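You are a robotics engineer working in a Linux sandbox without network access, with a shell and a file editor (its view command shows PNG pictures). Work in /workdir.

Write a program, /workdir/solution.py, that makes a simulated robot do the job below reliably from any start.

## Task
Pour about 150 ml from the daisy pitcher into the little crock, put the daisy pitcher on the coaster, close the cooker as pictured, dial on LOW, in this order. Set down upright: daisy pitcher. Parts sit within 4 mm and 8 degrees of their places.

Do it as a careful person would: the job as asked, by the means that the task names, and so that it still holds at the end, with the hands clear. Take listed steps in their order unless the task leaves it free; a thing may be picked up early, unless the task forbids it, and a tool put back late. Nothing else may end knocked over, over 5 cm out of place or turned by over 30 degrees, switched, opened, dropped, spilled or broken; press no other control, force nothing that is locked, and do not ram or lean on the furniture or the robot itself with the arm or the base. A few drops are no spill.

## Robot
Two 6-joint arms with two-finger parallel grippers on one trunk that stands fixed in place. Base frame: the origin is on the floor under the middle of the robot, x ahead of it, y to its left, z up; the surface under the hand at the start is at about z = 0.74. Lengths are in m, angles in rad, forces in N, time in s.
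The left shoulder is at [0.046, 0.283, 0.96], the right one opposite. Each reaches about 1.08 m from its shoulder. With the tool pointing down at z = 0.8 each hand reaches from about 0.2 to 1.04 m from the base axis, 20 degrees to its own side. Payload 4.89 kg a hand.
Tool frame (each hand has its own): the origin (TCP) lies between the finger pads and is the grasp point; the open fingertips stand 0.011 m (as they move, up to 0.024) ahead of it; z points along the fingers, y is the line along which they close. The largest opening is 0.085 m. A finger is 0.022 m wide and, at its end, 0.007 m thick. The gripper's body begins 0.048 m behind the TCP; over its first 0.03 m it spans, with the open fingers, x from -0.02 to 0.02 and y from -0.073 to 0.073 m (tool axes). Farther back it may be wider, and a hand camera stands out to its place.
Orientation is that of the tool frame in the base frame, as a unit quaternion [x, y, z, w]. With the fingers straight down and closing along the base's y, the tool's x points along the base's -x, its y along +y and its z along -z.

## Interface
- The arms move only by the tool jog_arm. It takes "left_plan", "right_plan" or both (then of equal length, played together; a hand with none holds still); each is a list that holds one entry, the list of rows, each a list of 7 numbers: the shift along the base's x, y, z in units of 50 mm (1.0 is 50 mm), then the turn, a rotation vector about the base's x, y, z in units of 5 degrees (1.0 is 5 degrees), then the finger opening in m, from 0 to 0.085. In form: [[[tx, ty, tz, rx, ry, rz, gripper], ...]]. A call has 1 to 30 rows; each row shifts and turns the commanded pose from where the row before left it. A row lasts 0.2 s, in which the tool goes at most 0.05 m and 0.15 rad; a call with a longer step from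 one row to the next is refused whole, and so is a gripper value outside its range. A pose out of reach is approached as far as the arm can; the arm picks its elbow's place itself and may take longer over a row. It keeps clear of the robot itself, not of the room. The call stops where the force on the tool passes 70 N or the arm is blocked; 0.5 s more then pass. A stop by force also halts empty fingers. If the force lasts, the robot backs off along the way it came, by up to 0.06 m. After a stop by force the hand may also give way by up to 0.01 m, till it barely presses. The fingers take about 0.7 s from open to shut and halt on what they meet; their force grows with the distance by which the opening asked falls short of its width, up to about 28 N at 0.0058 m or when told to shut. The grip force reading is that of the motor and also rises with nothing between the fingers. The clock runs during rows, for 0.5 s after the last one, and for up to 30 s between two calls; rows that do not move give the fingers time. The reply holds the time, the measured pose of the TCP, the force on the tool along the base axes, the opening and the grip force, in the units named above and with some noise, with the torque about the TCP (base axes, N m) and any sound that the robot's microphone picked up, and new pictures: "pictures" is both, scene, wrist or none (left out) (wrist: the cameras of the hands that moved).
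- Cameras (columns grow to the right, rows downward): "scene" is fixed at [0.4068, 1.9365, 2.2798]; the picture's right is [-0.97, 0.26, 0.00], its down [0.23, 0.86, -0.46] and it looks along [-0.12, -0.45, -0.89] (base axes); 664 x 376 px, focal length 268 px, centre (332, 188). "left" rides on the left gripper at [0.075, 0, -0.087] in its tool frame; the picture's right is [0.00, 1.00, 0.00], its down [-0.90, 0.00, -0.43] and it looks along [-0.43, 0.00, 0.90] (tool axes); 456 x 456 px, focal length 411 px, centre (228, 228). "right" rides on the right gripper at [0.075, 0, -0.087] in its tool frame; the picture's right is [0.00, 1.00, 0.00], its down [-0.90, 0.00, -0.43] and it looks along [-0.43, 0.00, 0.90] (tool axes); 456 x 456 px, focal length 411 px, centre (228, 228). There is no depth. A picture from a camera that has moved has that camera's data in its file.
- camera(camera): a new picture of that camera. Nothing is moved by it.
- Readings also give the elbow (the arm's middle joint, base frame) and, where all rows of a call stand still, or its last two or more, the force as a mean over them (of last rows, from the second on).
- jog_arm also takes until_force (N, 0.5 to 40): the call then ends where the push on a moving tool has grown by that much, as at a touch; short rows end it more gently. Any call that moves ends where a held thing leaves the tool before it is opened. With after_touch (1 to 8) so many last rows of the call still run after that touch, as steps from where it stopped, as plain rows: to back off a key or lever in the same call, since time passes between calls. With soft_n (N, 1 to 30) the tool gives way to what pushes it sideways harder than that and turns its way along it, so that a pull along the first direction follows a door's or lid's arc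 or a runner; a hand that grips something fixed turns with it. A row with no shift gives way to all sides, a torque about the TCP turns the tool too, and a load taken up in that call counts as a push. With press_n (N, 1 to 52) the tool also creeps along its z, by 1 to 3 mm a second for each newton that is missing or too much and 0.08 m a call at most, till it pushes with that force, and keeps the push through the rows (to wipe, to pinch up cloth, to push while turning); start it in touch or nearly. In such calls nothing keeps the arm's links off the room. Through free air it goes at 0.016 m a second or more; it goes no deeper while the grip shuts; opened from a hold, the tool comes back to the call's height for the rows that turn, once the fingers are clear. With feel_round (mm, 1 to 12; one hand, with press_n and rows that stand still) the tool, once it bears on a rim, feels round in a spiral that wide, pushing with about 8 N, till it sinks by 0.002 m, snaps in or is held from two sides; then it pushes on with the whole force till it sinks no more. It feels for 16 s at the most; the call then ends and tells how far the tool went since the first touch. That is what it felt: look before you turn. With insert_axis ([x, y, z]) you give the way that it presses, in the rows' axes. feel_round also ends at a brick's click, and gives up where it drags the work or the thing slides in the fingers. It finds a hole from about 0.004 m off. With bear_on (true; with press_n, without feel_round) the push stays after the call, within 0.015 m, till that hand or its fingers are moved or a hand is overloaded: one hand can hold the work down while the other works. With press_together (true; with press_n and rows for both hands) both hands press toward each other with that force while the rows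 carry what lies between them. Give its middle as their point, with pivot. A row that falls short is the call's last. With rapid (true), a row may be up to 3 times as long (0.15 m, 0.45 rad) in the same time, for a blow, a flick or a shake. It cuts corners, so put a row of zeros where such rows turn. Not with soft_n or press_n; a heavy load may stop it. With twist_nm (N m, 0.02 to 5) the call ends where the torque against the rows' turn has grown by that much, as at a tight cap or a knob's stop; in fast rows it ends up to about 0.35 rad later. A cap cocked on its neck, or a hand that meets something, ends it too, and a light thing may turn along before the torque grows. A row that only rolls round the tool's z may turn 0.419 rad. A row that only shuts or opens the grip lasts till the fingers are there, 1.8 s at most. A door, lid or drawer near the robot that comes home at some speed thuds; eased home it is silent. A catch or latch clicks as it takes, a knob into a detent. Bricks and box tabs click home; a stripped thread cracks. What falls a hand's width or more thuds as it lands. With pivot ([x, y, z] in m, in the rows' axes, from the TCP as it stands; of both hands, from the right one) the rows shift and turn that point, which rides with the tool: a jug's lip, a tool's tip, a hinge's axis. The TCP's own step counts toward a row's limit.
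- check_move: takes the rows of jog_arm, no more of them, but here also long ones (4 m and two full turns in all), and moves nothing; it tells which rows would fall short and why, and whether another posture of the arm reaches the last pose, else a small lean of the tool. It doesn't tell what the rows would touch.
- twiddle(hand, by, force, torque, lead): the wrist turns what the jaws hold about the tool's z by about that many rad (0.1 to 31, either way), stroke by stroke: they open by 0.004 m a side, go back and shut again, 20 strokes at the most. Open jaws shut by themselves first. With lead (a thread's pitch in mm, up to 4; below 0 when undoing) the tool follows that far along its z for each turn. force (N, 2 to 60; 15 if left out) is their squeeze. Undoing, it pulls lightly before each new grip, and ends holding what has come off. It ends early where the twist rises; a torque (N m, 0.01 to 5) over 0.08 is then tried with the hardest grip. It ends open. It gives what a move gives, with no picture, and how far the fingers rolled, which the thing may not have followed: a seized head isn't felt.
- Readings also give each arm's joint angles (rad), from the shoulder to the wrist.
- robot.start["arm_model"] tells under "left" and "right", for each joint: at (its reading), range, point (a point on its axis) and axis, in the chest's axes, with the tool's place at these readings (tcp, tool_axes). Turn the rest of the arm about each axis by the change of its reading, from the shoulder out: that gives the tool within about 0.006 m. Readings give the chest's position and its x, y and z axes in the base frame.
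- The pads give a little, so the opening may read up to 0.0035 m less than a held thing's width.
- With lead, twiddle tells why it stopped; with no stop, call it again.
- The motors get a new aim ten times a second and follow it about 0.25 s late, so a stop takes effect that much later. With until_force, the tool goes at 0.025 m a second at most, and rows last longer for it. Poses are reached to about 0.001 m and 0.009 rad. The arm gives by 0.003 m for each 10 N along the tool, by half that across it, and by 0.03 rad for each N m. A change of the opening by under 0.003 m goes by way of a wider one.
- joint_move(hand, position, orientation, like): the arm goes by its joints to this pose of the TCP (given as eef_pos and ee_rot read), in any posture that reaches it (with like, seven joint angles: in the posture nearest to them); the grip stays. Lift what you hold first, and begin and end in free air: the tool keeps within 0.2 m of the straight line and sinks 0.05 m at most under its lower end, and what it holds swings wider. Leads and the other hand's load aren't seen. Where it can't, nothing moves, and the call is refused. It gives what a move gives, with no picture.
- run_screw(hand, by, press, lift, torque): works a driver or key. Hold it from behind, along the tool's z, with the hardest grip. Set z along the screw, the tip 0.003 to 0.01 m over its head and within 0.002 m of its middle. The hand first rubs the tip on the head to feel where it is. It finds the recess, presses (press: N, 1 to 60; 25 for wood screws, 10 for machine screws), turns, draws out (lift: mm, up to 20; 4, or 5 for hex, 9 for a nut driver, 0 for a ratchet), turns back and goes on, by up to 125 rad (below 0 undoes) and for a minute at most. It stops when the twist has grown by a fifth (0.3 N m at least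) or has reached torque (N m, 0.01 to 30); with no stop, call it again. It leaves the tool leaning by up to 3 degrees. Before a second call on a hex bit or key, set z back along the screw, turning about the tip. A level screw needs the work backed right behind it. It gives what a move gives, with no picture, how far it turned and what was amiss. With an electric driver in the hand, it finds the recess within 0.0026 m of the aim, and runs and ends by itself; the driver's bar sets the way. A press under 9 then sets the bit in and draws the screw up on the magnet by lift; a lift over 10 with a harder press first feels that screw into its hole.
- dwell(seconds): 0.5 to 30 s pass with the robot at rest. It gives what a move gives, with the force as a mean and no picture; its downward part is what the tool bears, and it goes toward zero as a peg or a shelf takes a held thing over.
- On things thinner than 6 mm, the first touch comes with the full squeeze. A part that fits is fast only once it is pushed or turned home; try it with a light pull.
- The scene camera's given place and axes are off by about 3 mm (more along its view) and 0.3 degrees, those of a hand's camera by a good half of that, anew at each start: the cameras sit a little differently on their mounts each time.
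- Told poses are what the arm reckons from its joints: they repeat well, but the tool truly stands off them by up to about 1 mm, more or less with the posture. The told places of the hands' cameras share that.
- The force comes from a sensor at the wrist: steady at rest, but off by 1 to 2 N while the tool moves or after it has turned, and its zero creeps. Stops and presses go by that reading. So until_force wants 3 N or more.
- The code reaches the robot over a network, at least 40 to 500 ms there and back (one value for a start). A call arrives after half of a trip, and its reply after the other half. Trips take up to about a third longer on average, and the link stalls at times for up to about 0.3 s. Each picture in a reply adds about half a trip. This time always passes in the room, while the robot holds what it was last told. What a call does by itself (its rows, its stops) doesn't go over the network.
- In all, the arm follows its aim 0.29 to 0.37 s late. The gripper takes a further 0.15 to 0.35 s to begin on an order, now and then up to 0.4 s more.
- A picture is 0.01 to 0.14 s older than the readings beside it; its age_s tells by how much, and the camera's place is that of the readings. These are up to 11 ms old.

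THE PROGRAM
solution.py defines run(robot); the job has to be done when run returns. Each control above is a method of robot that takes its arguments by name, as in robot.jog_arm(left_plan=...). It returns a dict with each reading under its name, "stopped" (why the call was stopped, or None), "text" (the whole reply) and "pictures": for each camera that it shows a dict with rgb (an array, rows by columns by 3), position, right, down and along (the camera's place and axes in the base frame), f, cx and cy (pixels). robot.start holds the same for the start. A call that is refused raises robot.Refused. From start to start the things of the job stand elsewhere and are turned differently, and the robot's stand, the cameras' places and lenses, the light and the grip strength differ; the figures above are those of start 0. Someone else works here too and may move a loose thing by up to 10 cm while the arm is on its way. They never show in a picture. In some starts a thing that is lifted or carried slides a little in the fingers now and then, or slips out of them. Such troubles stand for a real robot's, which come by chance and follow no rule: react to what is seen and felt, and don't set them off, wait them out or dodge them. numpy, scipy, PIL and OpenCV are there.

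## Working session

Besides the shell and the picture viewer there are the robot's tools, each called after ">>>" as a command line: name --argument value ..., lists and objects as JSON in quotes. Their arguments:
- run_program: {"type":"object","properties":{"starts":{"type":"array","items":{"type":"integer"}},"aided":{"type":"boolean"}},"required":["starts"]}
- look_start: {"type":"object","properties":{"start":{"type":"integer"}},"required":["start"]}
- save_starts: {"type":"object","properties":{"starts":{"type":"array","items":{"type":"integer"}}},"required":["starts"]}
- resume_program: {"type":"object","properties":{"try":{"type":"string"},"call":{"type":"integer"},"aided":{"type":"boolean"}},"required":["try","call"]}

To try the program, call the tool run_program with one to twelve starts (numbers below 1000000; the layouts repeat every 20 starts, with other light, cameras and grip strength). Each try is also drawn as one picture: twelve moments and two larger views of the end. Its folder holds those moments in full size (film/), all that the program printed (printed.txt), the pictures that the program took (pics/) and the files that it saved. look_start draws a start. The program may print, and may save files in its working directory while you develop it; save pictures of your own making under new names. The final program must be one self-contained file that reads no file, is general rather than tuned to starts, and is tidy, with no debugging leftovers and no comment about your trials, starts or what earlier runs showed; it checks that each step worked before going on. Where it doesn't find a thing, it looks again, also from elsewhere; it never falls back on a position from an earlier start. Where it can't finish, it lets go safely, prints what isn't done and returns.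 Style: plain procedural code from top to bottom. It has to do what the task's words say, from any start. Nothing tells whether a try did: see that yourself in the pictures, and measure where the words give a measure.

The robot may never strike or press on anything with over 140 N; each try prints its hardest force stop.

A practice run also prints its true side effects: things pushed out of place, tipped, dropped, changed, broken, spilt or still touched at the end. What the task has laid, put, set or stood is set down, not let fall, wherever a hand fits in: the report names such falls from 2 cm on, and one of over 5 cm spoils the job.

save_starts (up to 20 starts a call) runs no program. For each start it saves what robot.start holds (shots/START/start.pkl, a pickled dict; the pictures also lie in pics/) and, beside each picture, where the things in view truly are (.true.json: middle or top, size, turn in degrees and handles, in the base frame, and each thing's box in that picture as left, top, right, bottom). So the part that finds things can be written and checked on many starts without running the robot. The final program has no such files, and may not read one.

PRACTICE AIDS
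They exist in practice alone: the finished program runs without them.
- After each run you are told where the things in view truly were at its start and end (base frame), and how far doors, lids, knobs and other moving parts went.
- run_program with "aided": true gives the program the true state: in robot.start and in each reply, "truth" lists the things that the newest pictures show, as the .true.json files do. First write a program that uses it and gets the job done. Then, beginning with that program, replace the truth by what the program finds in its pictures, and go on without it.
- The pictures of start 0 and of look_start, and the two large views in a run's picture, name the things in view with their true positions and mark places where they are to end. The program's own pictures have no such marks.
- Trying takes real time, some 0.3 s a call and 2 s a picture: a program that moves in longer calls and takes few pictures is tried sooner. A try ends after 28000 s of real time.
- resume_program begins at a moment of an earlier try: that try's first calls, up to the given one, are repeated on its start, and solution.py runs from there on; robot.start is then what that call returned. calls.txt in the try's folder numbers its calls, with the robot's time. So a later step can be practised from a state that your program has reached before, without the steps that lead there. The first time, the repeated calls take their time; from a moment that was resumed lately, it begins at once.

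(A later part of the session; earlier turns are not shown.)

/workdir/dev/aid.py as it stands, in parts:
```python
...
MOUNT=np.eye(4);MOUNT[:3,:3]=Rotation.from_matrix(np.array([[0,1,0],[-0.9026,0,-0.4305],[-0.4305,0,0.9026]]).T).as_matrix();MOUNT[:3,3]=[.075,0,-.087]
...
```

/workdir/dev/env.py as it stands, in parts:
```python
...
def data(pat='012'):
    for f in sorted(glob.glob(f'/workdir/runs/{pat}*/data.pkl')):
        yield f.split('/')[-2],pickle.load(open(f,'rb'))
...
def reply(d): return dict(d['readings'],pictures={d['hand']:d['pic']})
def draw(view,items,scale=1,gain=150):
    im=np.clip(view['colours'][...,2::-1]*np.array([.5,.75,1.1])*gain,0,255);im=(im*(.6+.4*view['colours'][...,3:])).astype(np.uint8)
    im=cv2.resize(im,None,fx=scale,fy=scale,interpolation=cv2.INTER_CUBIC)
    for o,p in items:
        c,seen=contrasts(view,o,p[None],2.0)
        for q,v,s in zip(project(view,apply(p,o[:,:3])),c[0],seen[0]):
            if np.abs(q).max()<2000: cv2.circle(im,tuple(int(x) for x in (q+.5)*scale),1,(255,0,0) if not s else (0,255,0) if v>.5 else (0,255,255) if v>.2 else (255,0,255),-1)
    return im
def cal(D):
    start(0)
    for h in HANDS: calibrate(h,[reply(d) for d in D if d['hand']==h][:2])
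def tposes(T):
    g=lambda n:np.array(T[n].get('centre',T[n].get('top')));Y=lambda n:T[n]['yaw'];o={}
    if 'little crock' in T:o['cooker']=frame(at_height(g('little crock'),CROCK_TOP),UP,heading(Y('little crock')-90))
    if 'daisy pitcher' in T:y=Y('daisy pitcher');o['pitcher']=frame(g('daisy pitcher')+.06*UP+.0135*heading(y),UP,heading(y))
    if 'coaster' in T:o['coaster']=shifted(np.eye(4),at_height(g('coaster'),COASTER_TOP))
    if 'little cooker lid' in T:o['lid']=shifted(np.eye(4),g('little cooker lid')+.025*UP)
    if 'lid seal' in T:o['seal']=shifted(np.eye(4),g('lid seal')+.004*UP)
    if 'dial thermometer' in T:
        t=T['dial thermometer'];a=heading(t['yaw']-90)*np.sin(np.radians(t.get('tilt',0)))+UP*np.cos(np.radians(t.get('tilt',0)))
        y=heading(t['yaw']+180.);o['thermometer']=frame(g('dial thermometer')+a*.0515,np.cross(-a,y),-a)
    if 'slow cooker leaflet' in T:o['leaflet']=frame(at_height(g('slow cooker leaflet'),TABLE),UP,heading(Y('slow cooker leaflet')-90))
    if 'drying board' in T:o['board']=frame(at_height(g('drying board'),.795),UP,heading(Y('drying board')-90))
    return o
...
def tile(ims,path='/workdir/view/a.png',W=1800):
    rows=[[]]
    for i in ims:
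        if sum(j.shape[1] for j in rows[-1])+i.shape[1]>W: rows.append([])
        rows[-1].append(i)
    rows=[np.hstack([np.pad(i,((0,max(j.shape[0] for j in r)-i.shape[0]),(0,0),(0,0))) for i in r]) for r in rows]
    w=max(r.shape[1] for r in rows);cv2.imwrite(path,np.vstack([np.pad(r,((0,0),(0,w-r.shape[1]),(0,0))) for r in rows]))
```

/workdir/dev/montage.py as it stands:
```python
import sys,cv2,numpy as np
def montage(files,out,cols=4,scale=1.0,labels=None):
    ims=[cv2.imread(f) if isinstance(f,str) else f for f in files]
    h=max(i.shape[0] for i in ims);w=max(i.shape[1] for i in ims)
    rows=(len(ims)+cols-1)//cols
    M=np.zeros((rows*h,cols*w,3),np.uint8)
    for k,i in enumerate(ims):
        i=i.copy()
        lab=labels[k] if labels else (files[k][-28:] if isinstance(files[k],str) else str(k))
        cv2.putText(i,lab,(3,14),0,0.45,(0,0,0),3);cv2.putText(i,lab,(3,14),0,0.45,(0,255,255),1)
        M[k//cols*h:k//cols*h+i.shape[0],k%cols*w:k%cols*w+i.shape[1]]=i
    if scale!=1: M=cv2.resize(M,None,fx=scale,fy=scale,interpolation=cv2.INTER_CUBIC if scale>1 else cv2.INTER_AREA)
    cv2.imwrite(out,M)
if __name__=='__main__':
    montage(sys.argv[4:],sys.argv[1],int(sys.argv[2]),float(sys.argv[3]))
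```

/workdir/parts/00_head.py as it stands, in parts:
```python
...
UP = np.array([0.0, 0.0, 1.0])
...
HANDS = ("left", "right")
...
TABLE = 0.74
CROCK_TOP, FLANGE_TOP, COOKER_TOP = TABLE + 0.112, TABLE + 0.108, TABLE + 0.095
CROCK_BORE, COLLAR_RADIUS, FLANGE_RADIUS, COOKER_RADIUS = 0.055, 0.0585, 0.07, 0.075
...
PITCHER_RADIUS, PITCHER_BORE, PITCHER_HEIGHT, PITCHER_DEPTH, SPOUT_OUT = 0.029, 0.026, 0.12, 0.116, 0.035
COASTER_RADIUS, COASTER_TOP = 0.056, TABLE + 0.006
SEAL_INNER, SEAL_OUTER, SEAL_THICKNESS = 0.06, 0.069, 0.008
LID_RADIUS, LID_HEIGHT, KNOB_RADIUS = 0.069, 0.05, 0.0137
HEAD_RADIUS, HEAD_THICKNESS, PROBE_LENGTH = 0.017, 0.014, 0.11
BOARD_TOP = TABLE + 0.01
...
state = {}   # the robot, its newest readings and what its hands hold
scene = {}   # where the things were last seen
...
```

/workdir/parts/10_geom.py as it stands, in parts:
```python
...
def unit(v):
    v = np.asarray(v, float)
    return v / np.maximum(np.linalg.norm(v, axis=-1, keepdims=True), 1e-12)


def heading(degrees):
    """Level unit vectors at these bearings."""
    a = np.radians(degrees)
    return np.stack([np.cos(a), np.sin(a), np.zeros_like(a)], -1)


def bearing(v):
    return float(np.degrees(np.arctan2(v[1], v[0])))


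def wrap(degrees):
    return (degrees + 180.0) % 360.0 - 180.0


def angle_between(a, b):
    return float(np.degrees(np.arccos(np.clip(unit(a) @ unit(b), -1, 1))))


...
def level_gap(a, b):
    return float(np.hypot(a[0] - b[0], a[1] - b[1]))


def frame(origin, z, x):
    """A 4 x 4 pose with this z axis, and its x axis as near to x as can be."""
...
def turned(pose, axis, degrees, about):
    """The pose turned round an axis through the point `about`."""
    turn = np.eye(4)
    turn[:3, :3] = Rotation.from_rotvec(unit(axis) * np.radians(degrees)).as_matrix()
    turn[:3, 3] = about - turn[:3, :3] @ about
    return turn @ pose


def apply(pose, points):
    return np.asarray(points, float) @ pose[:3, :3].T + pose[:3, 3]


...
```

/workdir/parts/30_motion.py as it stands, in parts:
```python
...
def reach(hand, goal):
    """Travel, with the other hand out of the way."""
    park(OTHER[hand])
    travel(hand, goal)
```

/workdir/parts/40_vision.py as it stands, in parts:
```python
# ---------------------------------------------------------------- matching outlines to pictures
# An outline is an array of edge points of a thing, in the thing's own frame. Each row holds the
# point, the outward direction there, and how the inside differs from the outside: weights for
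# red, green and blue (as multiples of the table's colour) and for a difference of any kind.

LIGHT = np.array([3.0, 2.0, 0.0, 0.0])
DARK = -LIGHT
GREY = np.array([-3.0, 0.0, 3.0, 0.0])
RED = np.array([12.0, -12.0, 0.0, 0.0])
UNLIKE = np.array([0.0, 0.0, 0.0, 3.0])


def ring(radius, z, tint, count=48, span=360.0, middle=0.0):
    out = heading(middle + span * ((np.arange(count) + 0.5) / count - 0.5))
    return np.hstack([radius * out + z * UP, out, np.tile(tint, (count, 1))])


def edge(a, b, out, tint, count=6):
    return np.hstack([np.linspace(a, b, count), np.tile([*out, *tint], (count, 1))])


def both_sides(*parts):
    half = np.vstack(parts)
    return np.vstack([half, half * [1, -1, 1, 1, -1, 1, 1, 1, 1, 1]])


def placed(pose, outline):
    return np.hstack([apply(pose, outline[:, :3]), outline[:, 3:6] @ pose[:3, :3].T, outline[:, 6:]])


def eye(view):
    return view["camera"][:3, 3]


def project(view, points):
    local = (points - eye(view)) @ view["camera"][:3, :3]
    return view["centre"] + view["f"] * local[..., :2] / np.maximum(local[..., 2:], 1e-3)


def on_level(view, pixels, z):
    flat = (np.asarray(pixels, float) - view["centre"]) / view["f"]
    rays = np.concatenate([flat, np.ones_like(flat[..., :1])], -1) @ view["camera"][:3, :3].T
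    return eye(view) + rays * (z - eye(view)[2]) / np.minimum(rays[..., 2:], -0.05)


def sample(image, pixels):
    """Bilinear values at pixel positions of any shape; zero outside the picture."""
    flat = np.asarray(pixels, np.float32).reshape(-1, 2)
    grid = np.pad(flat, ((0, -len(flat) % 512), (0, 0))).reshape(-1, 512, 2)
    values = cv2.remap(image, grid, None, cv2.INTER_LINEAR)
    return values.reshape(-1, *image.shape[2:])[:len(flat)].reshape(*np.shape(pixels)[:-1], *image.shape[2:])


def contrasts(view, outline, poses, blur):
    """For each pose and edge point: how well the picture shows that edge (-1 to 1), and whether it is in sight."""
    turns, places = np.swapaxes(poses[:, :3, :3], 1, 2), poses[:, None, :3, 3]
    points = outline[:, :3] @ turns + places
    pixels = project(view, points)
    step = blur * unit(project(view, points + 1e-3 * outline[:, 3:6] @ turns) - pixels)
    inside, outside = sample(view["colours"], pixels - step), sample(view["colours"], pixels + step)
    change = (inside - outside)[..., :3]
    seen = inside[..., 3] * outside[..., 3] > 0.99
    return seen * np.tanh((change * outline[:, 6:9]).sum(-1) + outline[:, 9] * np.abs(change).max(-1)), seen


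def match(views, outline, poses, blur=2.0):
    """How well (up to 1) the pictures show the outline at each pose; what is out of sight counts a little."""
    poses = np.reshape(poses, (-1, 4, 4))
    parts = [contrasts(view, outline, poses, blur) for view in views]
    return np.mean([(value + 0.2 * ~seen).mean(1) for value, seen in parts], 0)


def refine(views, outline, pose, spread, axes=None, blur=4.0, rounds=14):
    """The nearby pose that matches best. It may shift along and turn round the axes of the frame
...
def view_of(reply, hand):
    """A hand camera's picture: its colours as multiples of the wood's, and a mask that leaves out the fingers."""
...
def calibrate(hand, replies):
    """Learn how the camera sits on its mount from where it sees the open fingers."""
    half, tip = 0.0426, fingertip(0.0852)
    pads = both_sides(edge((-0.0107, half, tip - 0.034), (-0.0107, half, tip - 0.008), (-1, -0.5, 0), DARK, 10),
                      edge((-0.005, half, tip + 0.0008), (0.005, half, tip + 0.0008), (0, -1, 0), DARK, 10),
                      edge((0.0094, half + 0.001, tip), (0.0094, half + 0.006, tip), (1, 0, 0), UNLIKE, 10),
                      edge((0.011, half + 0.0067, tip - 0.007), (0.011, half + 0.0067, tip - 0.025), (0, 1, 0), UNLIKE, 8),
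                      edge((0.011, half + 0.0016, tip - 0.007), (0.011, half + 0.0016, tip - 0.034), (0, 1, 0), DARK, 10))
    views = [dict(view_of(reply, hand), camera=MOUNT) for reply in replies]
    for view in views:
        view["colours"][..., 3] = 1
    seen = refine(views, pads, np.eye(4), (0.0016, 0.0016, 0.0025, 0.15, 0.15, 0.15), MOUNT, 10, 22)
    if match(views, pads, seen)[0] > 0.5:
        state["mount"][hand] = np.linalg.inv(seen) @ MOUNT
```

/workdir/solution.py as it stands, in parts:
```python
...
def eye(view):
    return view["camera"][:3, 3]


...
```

View /workdir/view/a.png

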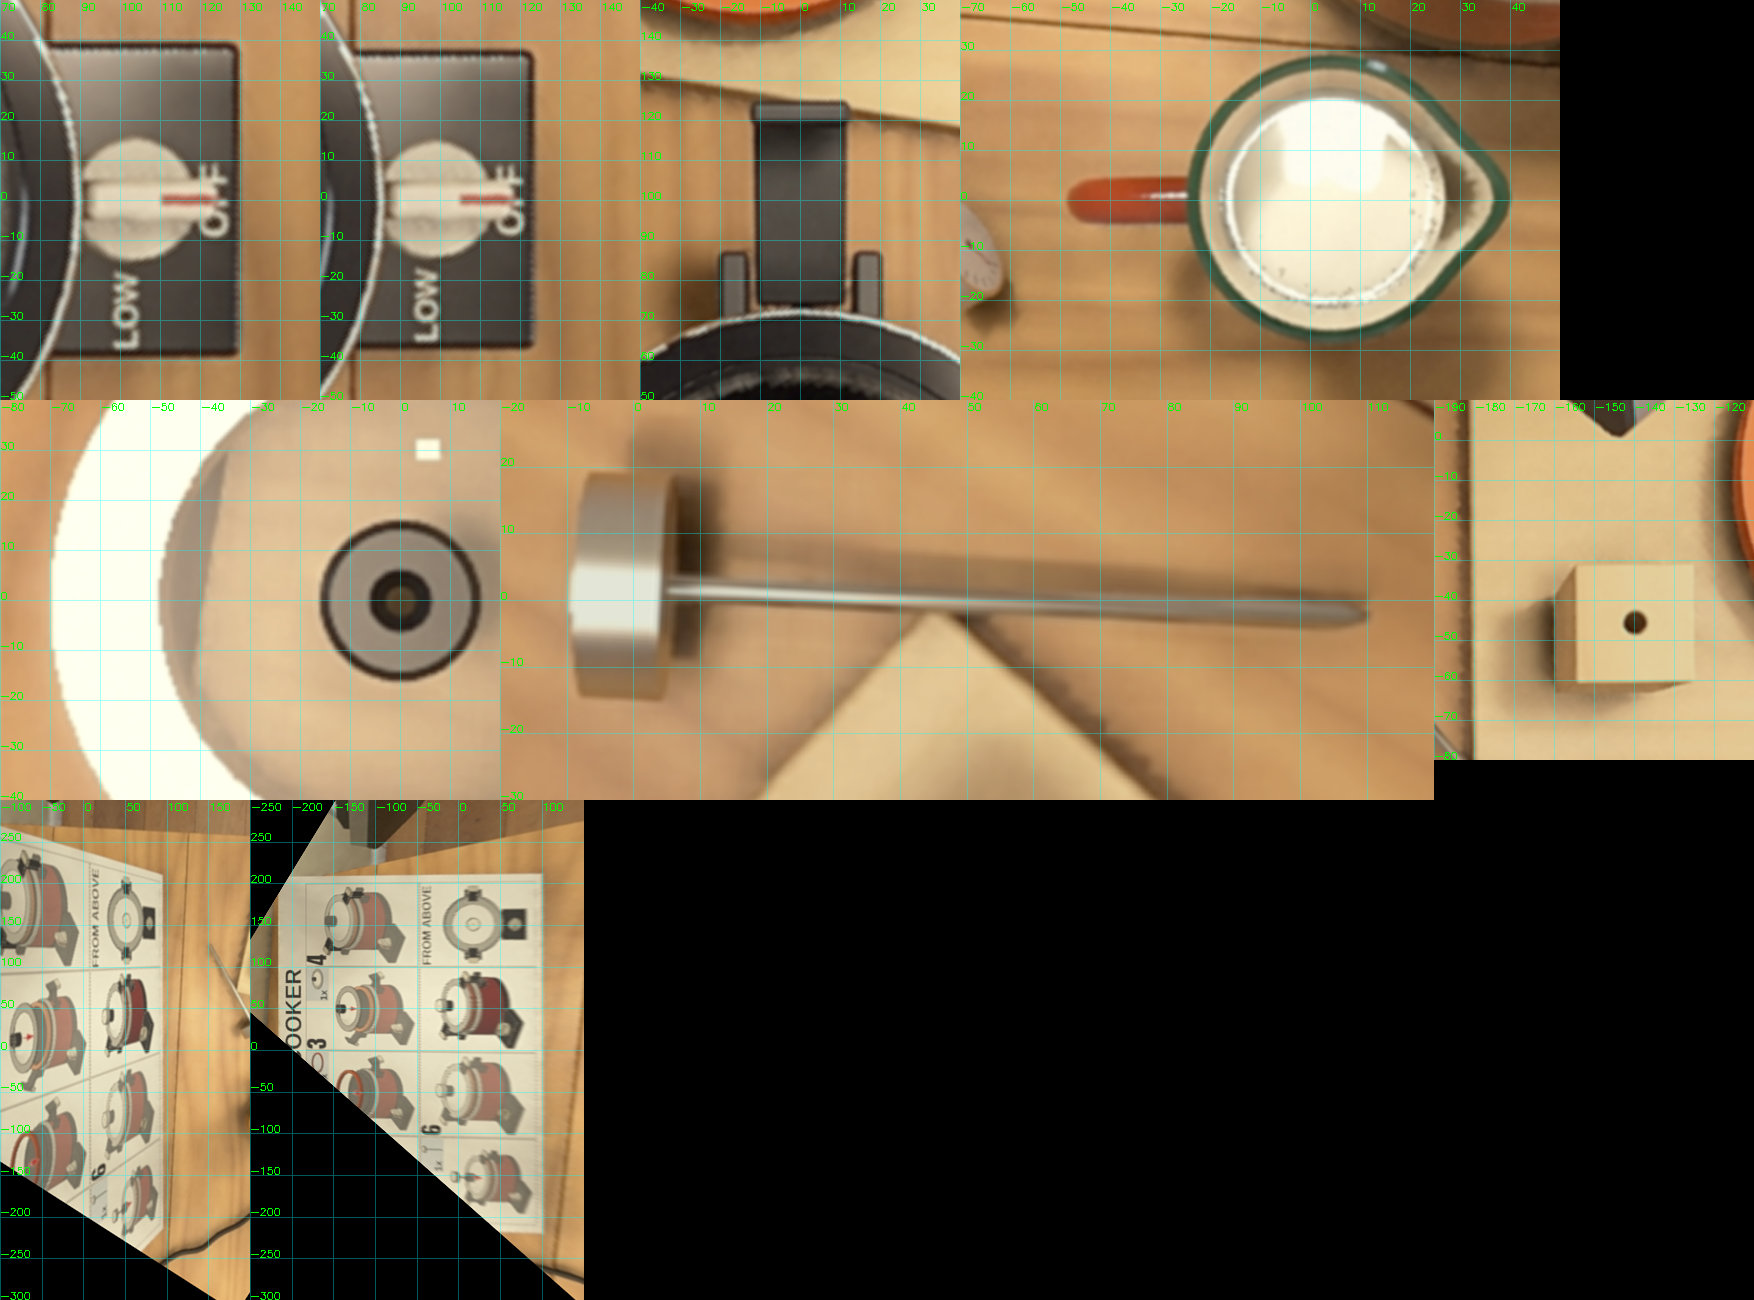

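```bash
cd /workdir && sed -i 's/+.0135\*heading(y)/+.0175*heading(y)/; s/+a\*.0515,np.cross/+a*.053,np.cross/; s/frame(at_height(g(.slow cooker leaflet.),TABLE),UP/frame(at_height(g("slow cooker leaflet"),TABLE)+.095*heading(Y("slow cooker leaflet")-90),UP/' dev/env.py && cat > parts/45_things.py <<'E'
# ---------------------------------------------------------------- what the things look like
# Frames: z is up. Cooker: middle of the crock's top, x to the dial. Pitcher: middle of the rim,
# x to the spout. Thermometer: middle of the head, x to the tip. Leaflet: middle of its foot,
# x to the reader. The others: middle of the top.

def pitcher_rim(radius, tint):
    rim = ring(radius, 0.0, tint, 36)
    from_spout = np.degrees(np.arccos(rim[:, 3:4]))
    rim[:, :3] += (SPOUT_OUT - PITCHER_RADIUS) * np.exp(-(from_spout / 24) ** 2) * rim[:, 3:6]
    return rim


def probe_head(x):
    arc = heading(np.linspace(-50, 50, 9))
    return np.array([[x, HEAD_RADIUS * s, HEAD_RADIUS * c, np.sign(x), 0, 0, *(GREY + UNLIKE / 2)] for c, s, _ in arc])


FLANGE = ring(FLANGE_RADIUS, -0.004, DARK)
PANEL = both_sides(edge((0.092, 0.039, -0.084), (0.126, 0.039, -0.084), (0, 1, 0), DARK / 2 + GREY, 8),
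                   edge((0.13, 0.012, -0.084), (0.13, 0.036, -0.084), (1, 0, 0), DARK / 2 + GREY, 4))
OPEN_CLIPS = both_sides(*[edge((x, 0.098, -0.022), (x, 0.122, -0.012), (np.sign(x), 0, 0), DARK) for x in (-0.012, 0.012)])
HANDLE = both_sides(edge((-0.035, 0.0045, -0.021), (-0.053, 0.0045, -0.025), (0, 1, 0), RED, 9),
                    edge((-0.061, 0.002, -0.034), (-0.061, 0.001, -0.04), (-1, 0, 0), RED, 2))
LID_RING = np.vstack([ring(LID_RADIUS, -0.041, GREY), ring(0.0475, -0.037, -GREY, 24)])
KNOB = np.vstack([ring(KNOB_RADIUS, -0.001, DARK, 24), ring(0.0053, 0.0, 2 * DARK, 8)])
LEAFLET_TOP = np.array([-0.141, 0.0, 0.265])

OUTLINES = {
    "cooker": np.vstack([FLANGE, PANEL, OPEN_CLIPS]),
    "pitcher": np.vstack([pitcher_rim(PITCHER_BORE, LIGHT), pitcher_rim(PITCHER_RADIUS, (DARK - RED) / 2), HANDLE]),
    "coaster": ring(COASTER_RADIUS, 0.0, DARK + RED / 6),
    "seal": np.vstack([ring(SEAL_OUTER, -0.0005, RED / 2), ring(SEAL_INNER, -0.0005, -RED / 2)]),
    "lid": np.vstack([LID_RING, KNOB]),
    "thermometer": np.vstack([both_sides(edge((0.014, 0.002, 0), (0.102, 0.002, 0), (0, 1, 0), GREY + UNLIKE / 2, 16),
                                         edge((-0.004, HEAD_RADIUS, 0), (0.004, HEAD_RADIUS, 0), (0, 1, 0), UNLIKE, 3)),
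                              probe_head(-HEAD_THICKNESS / 2), probe_head(HEAD_THICKNESS / 2)]),
    "block": ring(0.0025, 0.0, DARK, 12),
    "leaflet": both_sides(edge((0, 0.01, 0.002), (0, 0.21, 0.002), (1, 0, 0), GREY, 20),
                          edge((0, 0.215, 0), 0.6 * LEAFLET_TOP + (0, 0.215, 0), (0, 1, 0), GREY, 12)),
}

# For each thing: a round mark to search for, the heights at which it may lie, the play that it has
# in height and in tilt, the distance for a close look, and the match that a close look must reach.
SEARCH = {
    "cooker": (ring(FLANGE_RADIUS, -0.004, DARK, 20), [CROCK_TOP], 0.0, 0.0, 0.29, 0.55),
    "pitcher": (ring(PITCHER_BORE, 0.0, GREY, 16), [TABLE + PITCHER_HEIGHT], 0.003, 0.0, 0.22, 0.5),
    "coaster": (ring(COASTER_RADIUS, 0.0, DARK, 20), [COASTER_TOP], 0.0, 0.0, 0.33, 0.4),
    "seal": (OUTLINES["seal"][::4], [TABLE + 0.024], 0.012, 1.0, 0.28, 0.55),
    "lid": (LID_RING[::4], [BOARD_TOP + LID_HEIGHT], 0.006, 1.0, 0.24, 0.6),
    "thermometer": (ring(0.011, 0.008, GREY, 12), [TABLE + 0.021], 0.004, 5.0, 0.27, 0.45),
}


def sight(view, name, heights=None):
    """(match, pose) of the places in the picture that look most like the thing, the best first."""
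    mark, usual, rise, tilt = SEARCH[name][:4]
    outline, found = OUTLINES[name], []
    rows, columns = view["colours"].shape[:2]
    pixels = np.stack(np.meshgrid(np.arange(0, columns, 4), np.arange(0, rows, 4)), -1)
    for height in usual if heights is None else heights:
        poses = np.tile(np.eye(4), (*pixels.shape[:2], 1, 1))
        poses[..., :3, 3] = on_level(view, pixels, height)
        blur = 0.007 * view["f"] / (eye(view)[2] - height) if name == "thermometer" else 4.0
        merit = match([view], mark, poses, blur).reshape(pixels.shape[:2])
        peaks = merit == ndimage.maximum_filter(merit, 9)
        for pose in poses[peaks][np.argsort(-merit[peaks])[:8 if name == "thermometer" else 4]]:
            if name == "thermometer":
                pose = turned(pose, pose[:3, 1], 8.0, pose[:3, 3])
            options = [turned(pose, UP, turn, pose[:3, 3]) for turn in range(0, 360, 4)]
            pose = options[np.argmax(match([view], outline, options, 4.0))]
            pose = refine([view], outline, pose, (0.003, 0.003, rise, 0 if name == "thermometer" else tilt, tilt, 4))
            found.append((float(match([view], outline, pose)[0]), pose))
    return sorted(found, key=lambda option: -option[0])


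E
cat > dev/vtest.py <<'E'
exec(open('/workdir/dev/env.py').read())
names=sys.argv[2].split(',') if len(sys.argv)>2 else list(SEARCH)
ims=[]
for n,D in data(sys.argv[1]):
    cal(D)
    for d in D:
        name=d['label'].split('_')[0].replace('crock','cooker')
        if name not in names: continue
        T=tposes(d['truth'])[name];v=view_of(reply(d),d['hand']);t=time.time();F=sight(v,name);s,p=F[0]
        other=[round(a,2) for a,b in F if level_gap(b[:3,3],p[:3,3])>.02][:1]
        print(n[-2:],d['label'].ljust(15),'%.2f'%s,other,np.round((p-T)[:3,3]*1000,1),'yaw %.1f'%wrap(bearing(p[:3,0])-bearing(T[:3,0])) if name in('cooker','pitcher','thermometer') else '','tilt %.1f/%.1f'%(angle_between(p[:3,2],UP),angle_between(T[:3,2],UP)),'%.1fs'%(time.time()-t))
        ims.append(draw(v,[(OUTLINES[name],p)]))
tile(ims[:16],W=1830)
E
python3 dev/vtest.py 012 | sort -k2,2 -s
```

```text
20 coaster         0.93 [0.28] [-0.5 -0.3  0. ]  tilt 0.0/0.0 0.2s
21 coaster         0.92 [0.28] [0.1 0.2 0. ]  tilt 0.0/0.0 0.2s
22 coaster         0.83 [0.32] [-0.5  0.7  0. ]  tilt 0.0/0.0 0.3s
26 coaster         0.92 [0.27] [ 0.7 -0.1  0. ]  tilt 0.0/0.0 0.2s
32 coaster         0.92 [0.33] [-0.1 -0.4  0. ]  tilt 0.0/0.0 0.2s
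37 coaster         0.87 [0.25] [-0.5  0.2  0. ]  tilt 0.0/0.0 0.2s
20 crock           0.87 [0.23] [-0.9  0.1  0. ] yaw -0.1 tilt 0.0/0.0 0.3s
20 crock           0.91 [0.24] [-0.6  1.7  0. ] yaw -0.1 tilt 0.0/0.0 0.3s
21 crock           0.88 [0.22] [-0.2  0.4  0. ] yaw -0.1 tilt 0.0/0.0 0.3s
21 crock           0.93 [0.27] [ 0.2 -1.7  0. ] yaw 0.0 tilt 0.0/0.0 0.3s
22 crock           0.87 [0.27] [0.2 1.2 0. ] yaw 0.2 tilt 0.0/0.0 0.4s
22 crock           0.88 [0.2] [0.1 0.1 0. ] yaw 0.1 tilt 0.0/0.0 0.3s
26 crock           0.90 [0.25] [ 0.3 -0.3  0. ] yaw -0.2 tilt 0.0/0.0 0.4s
26 crock           0.88 [0.22] [ 0.4 -0.3  0. ] yaw -0.2 tilt 0.0/0.0 0.3s
32 crock           0.89 [0.21] [ 0.3 -1.1  0. ] yaw -0.0 tilt 0.0/0.0 0.3s
32 crock           0.93 [0.22] [ 0.6 -0.4  0. ] yaw -0.1 tilt 0.0/0.0 0.3s
37 crock           0.89 [0.29] [-0.1  0.2  0. ] yaw 0.4 tilt 0.0/0.0 0.3s
37 crock           0.94 [0.19] [ 0.6 -0.4  0. ] yaw -0.0 tilt 0.0/0.0 0.3s
20 lid             0.87 [0.16] [-0.6  1.4  5.2]  tilt 0.2/0.0 0.3s
21 lid             0.98 [0.2] [-0.3 -0.8  4.6]  tilt 0.2/0.0 0.3s
22 lid             1.00 [0.18] [ 0.1 -0.3  4.4]  tilt 0.1/0.0 0.4s
26 lid             0.91 [0.15] [0.1 0.  4.7]  tilt 0.1/0.0 0.3s
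32 lid             0.93 [0.16] [ 0.5 -0.1  4.8]  tilt 0.0/0.0 0.3s
37 lid             0.97 [0.17] [ 0.5 -0.1  5.1]  tilt 0.2/0.0 0.3s
20 pitcher         0.98 [0.25] [-0.3 -0.2 -1. ] yaw -0.0 tilt 0.0/0.0 0.3s
21 pitcher         0.53 [0.31] [ 0.3  0.  -1.7] yaw -46.0 tilt 0.0/0.0 0.3s
22 pitcher         0.97 [0.24] [-0.3 -0.1 -0.8] yaw 0.4 tilt 0.0/0.0 0.4s
26 pitcher         0.49 [0.28] [ 0.  -0.1 -0.1] yaw 61.4 tilt 0.0/0.0 0.4s
32 pitcher         0.46 [0.26] [-0.7 -0.4 -0.4] yaw -61.9 tilt 0.0/0.0 0.3s
37 pitcher         0.97 [0.32] [ 0.1  0.3 -1.5] yaw 0.2 tilt 0.0/0.0 0.3s
20 pitcher_off     0.92 [0.26] [-0.4 -0.2 -1.4] yaw -0.5 tilt 0.0/0.0 0.3s
21 pitcher_off     0.48 [0.28] [-0.  -0.2 -0.8] yaw -176.2 tilt 0.0/0.0 0.3s
22 pitcher_off     0.95 [0.25] [-0.4  0.1 -1. ] yaw 0.1 tilt 0.0/0.0 0.3s
26 pitcher_off     0.84 [0.27] [ 0.2 -0.2 -0.1] yaw -1.4 tilt 0.0/0.0 0.3s
32 pitcher_off     0.54 [0.23] [  0.2  -3.9 -17.6] yaw -5.2 tilt 0.0/0.0 0.3s
37 pitcher_off     0.96 [0.28] [ 0.3  0.3 -1.6] yaw 0.1 tilt 0.0/0.0 0.3s
20 seal            0.94 [0.32] [ 0.2  1.  -1.3]  tilt 0.2/0.0 0.3s
21 seal            0.95 [0.32] [ 0.6 -1.9 -1.6]  tilt 0.0/0.0 0.3s
22 seal            0.94 [0.35] [-0.4 -0.3 -1.9]  tilt 0.2/0.0 0.4s
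26 seal            0.93 [0.17] [ 0.1  0.  -1.4]  tilt 0.2/0.0 0.3s
32 seal            0.93 [0.31] [-0.  -0.7 -1.7]  tilt 0.2/0.0 0.3s
37 seal            0.92 [0.17] [ 0.6 -0.3 -1.2]  tilt 0.1/0.0 0.3s
20 thermometer     0.65 [0.42] [ 2.4  0.2 -5.1] yaw -0.7 tilt 6.6/3.0 0.3s
21 thermometer     0.78 [0.46] [ -3.1   1.  -15.2] yaw -1.0 tilt 19.3/14.0 0.4s
22 thermometer     0.83 [0.47] [ 0.5  3.7 -5.4] yaw -1.9 tilt 14.3/7.0 0.4s
26 thermometer     0.75 [0.39] [  2.9   3.6 -15.8] yaw 0.7 tilt 17.9/9.0 0.3s
32 thermometer     0.90 [0.54] [  2.9   1.9 -11.8] yaw 1.2 tilt 10.9/8.0 0.3s
37 thermometer     0.62 [0.59] [-99.2 125.7  -0.7] yaw 122.1 tilt 11.4/8.0 0.3s
21 thermometer_off 0.81 [0.39] [ -2.2   0.9 -16.2] yaw -1.1 tilt 19.6/14.0 0.4s
37 thermometer_off 0.73 [0.55] [-3.9 28.1 -7.1] yaw 29.0 tilt 14.1/8.0 0.3s
```

```bash
cd /workdir && python3 - <<'E'
p='parts/40_vision.py';s=open(p).read()
a=s.index('# An outline is');b=s.index('def eye(')
s=s[:a]+'''# An outline is an array of edge points of a thing, in the thing's own frame. Each row holds the
# point, the way that the edge runs (with the outside on its right), how far it bulges out to that
# side (for the flank of a rod), and how the inside differs from the outside: weights for red, green
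# and blue, as multiples of the table's colour, and one for a difference of any kind.

LIGHT = np.array([3.0, 2.0, 0.0, 0.0])
DARK = -LIGHT
GREY = np.array([-3.0, 0.0, 3.0, 0.0])
RED = np.array([12.0, -12.0, 0.0, 0.0])
UNLIKE = np.array([0.0, 0.0, 0.0, 3.0])


def curve(points, tint, bulge=0.0):
    return np.hstack([points, unit(np.gradient(points, axis=0)), np.tile([bulge, *tint], (len(points), 1))])


def ring(radius, z, tint, count=48):
    return curve(radius * heading(np.arange(-1, count + 1) * 360 / count) + z * UP, tint)[1:-1]


def edge(a, b, tint, count=6):
    return curve(np.linspace(a, b, count), tint)


def rod(points, radius, tint):
    return np.vstack([curve(points, tint, radius), curve(points[::-1], tint, radius)])


def both_sides(*parts):
    half = np.vstack(parts)
    return np.vstack([half, half * [1, -1, 1, -1, 1, -1, 1, 1, 1, 1, 1]])


'''+s[b:]
a=s.index('def contrasts');b=s.index('def match')
s=s[:a]+'''def contrasts(view, outline, poses, blur):
    """For each pose and edge point: how well the picture shows that edge (-1 to 1), and whether it is in sight."""
    local = np.float32(np.linalg.inv(view["camera"]) @ poses)
    outline, turns = np.float32(outline), np.swapaxes(local[:, :3, :3], 1, 2)
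    points = outline[:, :3] @ turns + local[:, None, :3, 3]
    out = unit(np.cross(points, outline[:, 3:6] @ turns))
    taps = [points + (outline[:, 6:7] + side * blur / view["f"] * points[..., 2:]) * out for side in (-1, 1)]
    inside, outside = (sample(view["colours"], pixel_of(view, tap)) for tap in taps)
    change = (inside - outside)[..., :3]
    strength = (change * outline[:, 7:10]).sum(-1) + outline[:, 10] * np.abs(change).max(-1)
    seen = inside[..., 3] * outside[..., 3] > 0.99
    return seen * strength / np.hypot(strength, 0.8), seen


'''+s[b:]
s=s.replace('''def project(view, points):
    local = (points - eye(view)) @ view["camera"][:3, :3]
    return view["centre"] + view["f"] * local[..., :2] / np.maximum(local[..., 2:], 1e-3)
''','''def pixel_of(view, local):
    return view["centre"] + view["f"] * local[..., :2] / np.maximum(local[..., 2:], 1e-3)


def project(view, points):
    return pixel_of(view, apply(np.linalg.inv(view["camera"]), points))
''')
a=s.index('    pads = both_sides');b=s.index('    views = [dict(')
s=s[:a]+'''    pads = both_sides(edge((-0.0107, half, tip - 0.034), (-0.0107, half, tip - 0.008), LIGHT, 10),
                      edge((-0.005, half, tip + 0.0008), (0.005, half, tip + 0.0008), LIGHT, 10),
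                      edge((0.0094, half + 0.001, tip), (0.0094, half + 0.006, tip), UNLIKE, 10),
                      edge((0.011, half + 0.0067, tip - 0.007), (0.011, half + 0.0067, tip - 0.025), UNLIKE, 8),
                      edge((0.011, half + 0.0016, tip - 0.007), (0.011, half + 0.0016, tip - 0.034), LIGHT, 10))
'''+s[b:]
open(p,'w').write(s)

p='parts/45_things.py';s=open(p).read()
a=s.index('def pitcher_rim');b=s.index('# For each thing:')
s=s[:a]+'''def pitcher_rim(radius, tint):
    around = np.arange(-175.0, 180.0, 10.0)
    flare = (SPOUT_OUT - PITCHER_RADIUS) * np.exp(-(around[:, None] / 24) ** 2)
    return curve((radius + flare) * heading(around), tint)


def head_rim(x):
    arc = HEAD_RADIUS * heading(np.sign(x) * np.linspace(-50, 50, 9))
    return curve(arc[:, ::-1] + (x, 0, 0), STEEL)


STEEL = GREY + UNLIKE / 2
FLANGE = ring(FLANGE_RADIUS, -0.004, DARK)
PANEL = both_sides(edge((0.126, 0.039, -0.084), (0.092, 0.039, -0.084), DARK / 2 + GREY, 8),
                   edge((0.13, 0.012, -0.084), (0.13, 0.036, -0.084), DARK / 2 + GREY, 4))
OPEN_CLIPS = both_sides(edge((0.012, 0.098, -0.022), (0.012, 0.122, -0.012), DARK),
                        edge((-0.012, 0.122, -0.012), (-0.012, 0.098, -0.022), DARK))
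RIM = np.vstack([pitcher_rim(PITCHER_BORE, LIGHT), pitcher_rim(PITCHER_RADIUS, (DARK - RED) / 2)])
HANDLE = rod(np.linspace((-0.035, 0, -0.021), (-0.054, 0, -0.026), 12), 0.005, RED)
LID_RING = np.vstack([ring(LID_RADIUS, -0.041, GREY), ring(0.0478, -0.037, -GREY, 24)])
KNOB = np.vstack([ring(KNOB_RADIUS, -0.001, DARK, 24), ring(0.0053, 0.0, 2 * DARK, 8)])
STEM = rod(np.linspace((0.016, 0, 0), (0.104, 0, 0), 16), 0.002, STEEL)
LEAFLET_TOP = np.array([-0.141, 0.0, 0.265])

OUTLINES = {
    "cooker": np.vstack([FLANGE, PANEL, OPEN_CLIPS]),
    "pitcher": np.vstack([RIM, HANDLE]),
    "coaster": ring(COASTER_RADIUS, 0.0, DARK + RED / 6),
    "seal": np.vstack([ring(SEAL_OUTER, -0.0005, RED / 2), ring(SEAL_INNER, -0.0005, -RED / 2)]),
    "lid": np.vstack([LID_RING, KNOB]),
    "thermometer": np.vstack([STEM, rod(np.linspace((-0.004, 0, 0), (0.004, 0, 0), 4), HEAD_RADIUS, UNLIKE),
                              head_rim(-HEAD_THICKNESS / 2), head_rim(HEAD_THICKNESS / 2)]),
    "block": ring(0.0025, 0.0, DARK, 12),
    "leaflet": both_sides(edge((0, 0.01, 0.002), (0, 0.21, 0.002), GREY, 20),
                          edge((0, 0.215, 0), 0.6 * LEAFLET_TOP + (0, 0.215, 0), GREY, 12)),
}

'''+s[b:]
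s=s.replace('''            options = [turned(pose, UP, turn, pose[:3, 3]) for turn in range(0, 360, 4)]
            pose = options[np.argmax(match([view], outline, options, 4.0))]
            pose = refine([view], outline, pose, (0.003, 0.003, rise, 0 if name == "thermometer" else tilt, tilt, 4))
''','''            for spread in ((0.005, 0.005, rise / 2, 0, 0, 4), (0.002, 0.002, rise, tilt, tilt, 3)):
                options = [turned(pose, UP, turn, pose[:3, 3]) for turn in range(0, 360, 4)]
                pose = refine([view], outline, options[np.argmax(match([view], outline, options, 4.0))], spread)
''')
open(p,'w').write(s)
E
python3 - <<'E'
p='/workdir/dev/env.py';s=open(p).read()
s=s.replace("for q,v,s in zip(project(view,apply(p,o[:,:3])),c[0],seen[0]):","X=apply(p,o[:,:3]);X=X+o[:,6:7]*unit(np.cross(X-eye(view),o[:,3:6]@p[:3,:3].T))\n        for q,v,s in zip(project(view,X),c[0],seen[0]):")
open(p,'w').write(s)
E
cat > /tmp/p.py <<'E'
exec(open('/workdir/dev/env.py').read())
R={}
for n,D in data():
    cal(D)
    if n[-2:]=='20':print({h:(state['mount'][h]-MOUNT)[:3,3] for h in HANDS})
    for d in D:
        name=d['label'].replace('crock','cooker')
        if name not in SEARCH: continue
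        T=tposes(d['truth'])[name];v=view_of(reply(d),d['hand'])
        p=refine([v],OUTLINES[name],T,(.002,.002,0,0,0,1))
        def best(lab,f,x0,w=.0025):
            xs=x0+np.linspace(-w,w,101);R.setdefault(lab,[]).append(round(1000*xs[np.argmax([match([v],f(x),p,.7)[0] for x in xs])],2))
        if name=='cooker': best('flange',lambda r:ring(r,-.004,DARK),.07)
        if name=='seal': best('so',lambda r:ring(r,-.0005,RED/2),.069);best('si',lambda r:ring(r,-.0005,-RED/2),.06)
        if name=='lid': best('lo',lambda r:ring(r,-.041,GREY/3),.069);best('li',lambda r:ring(r,-.037,-GREY/3),.048);best('kn',lambda r:ring(r,-.001,DARK),.0137);best('hole',lambda r:ring(r,0,DARK),.0053)
        if name=='pitcher': best('pi',lambda r:pitcher_rim(r,LIGHT),.026);best('po',lambda r:pitcher_rim(r,DARK),.029)
        if name=='coaster': best('co',lambda r:ring(r,0,DARK),.056)
        if name=='thermometer':
            best('h-',lambda x:head_rim(x),-.007);best('h+',lambda x:head_rim(x),.007);best('hr',lambda r:rod(np.linspace((-0.004, 0, 0), (0.004, 0, 0), 4), r, UNLIKE),.017)
            best('st',lambda r:rod(np.linspace((0.016, 0, 0), (0.104, 0, 0), 16), r, STEEL),.002,.0015)
for k,v in R.items():print(k,[float(x) for x in v])
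E
python3 /tmp/p.py
```

```text
{'left': array([0.0006, 0.0021, 0.0012]), 'right': array([-0.0005, -0.0002,  0.0016])}
flange [69.5, 69.8, 69.4, 69.7, 69.55, 69.7, 69.8, 69.5, 69.5, 69.7, 69.15, 70.1]
co [55.75, 55.75, 55.7, 55.95, 55.75, 55.7]
pi [25.9, 25.85, 25.9, 26.0, 25.9, 26.0]
po [28.75, 28.65, 28.8, 28.85, 28.7, 28.5]
so [69.2, 69.2, 69.15, 69.0, 69.1, 69.4]
si [59.3, 59.15, 59.1, 59.1, 59.15, 59.25]
lo [70.45, 70.4, 70.35, 70.45, 70.4, 70.5]
li [47.9, 47.85, 47.95, 48.05, 48.0, 48.05]
kn [13.9, 13.75, 13.8, 13.75, 13.8, 13.9]
hole [5.35, 5.2, 5.35, 5.2, 5.3, 5.45]
h- [-5.9, -5.5, -5.9, -6.2, -5.95, -4.95]
h+ [6.05, 6.6, 6.4, 6.25, 6.55, 4.5]
hr [16.8, 16.8, 17.05, 16.9, 17.05, 18.75]
st [1.88, 0.95, 1.25, 1.28, 1.01, 2.0]
```

```bash
cd /workdir
ls runs/007_start1/pics/*.png | xargs -n1 basename | tr '\n' ' '; cat > /tmp/p.py <<'E'
exec(open('/workdir/dev/env.py').read())
f=sorted(glob.glob('runs/007_start1/pics/*.png'))
f=[f[i] for i in (1,2,4,6,7,-8,-7,-6,-1)]+sorted(glob.glob('runs/009_start1/pics/*.png'))[-3:]
montage([cv2.imread(x) for x in f],'view/a.png',4,1,[x[-14:] for x in f])
E
python3 /tmp/p.py
```

```text
000_left.png 000_right.png 000_scene.png 011_right.png 014_right.png 018_right.png 023_right.png 025_right.png 028_right.png 039_right.png 048_right.png 050_right.png 063_right.png 068_left.png 081_left.png 087_right.png 093_right.png 098_right.png 101_left.png 103_left.png 106_left.png 110_left.png 120_left.png 123_left.png 
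```

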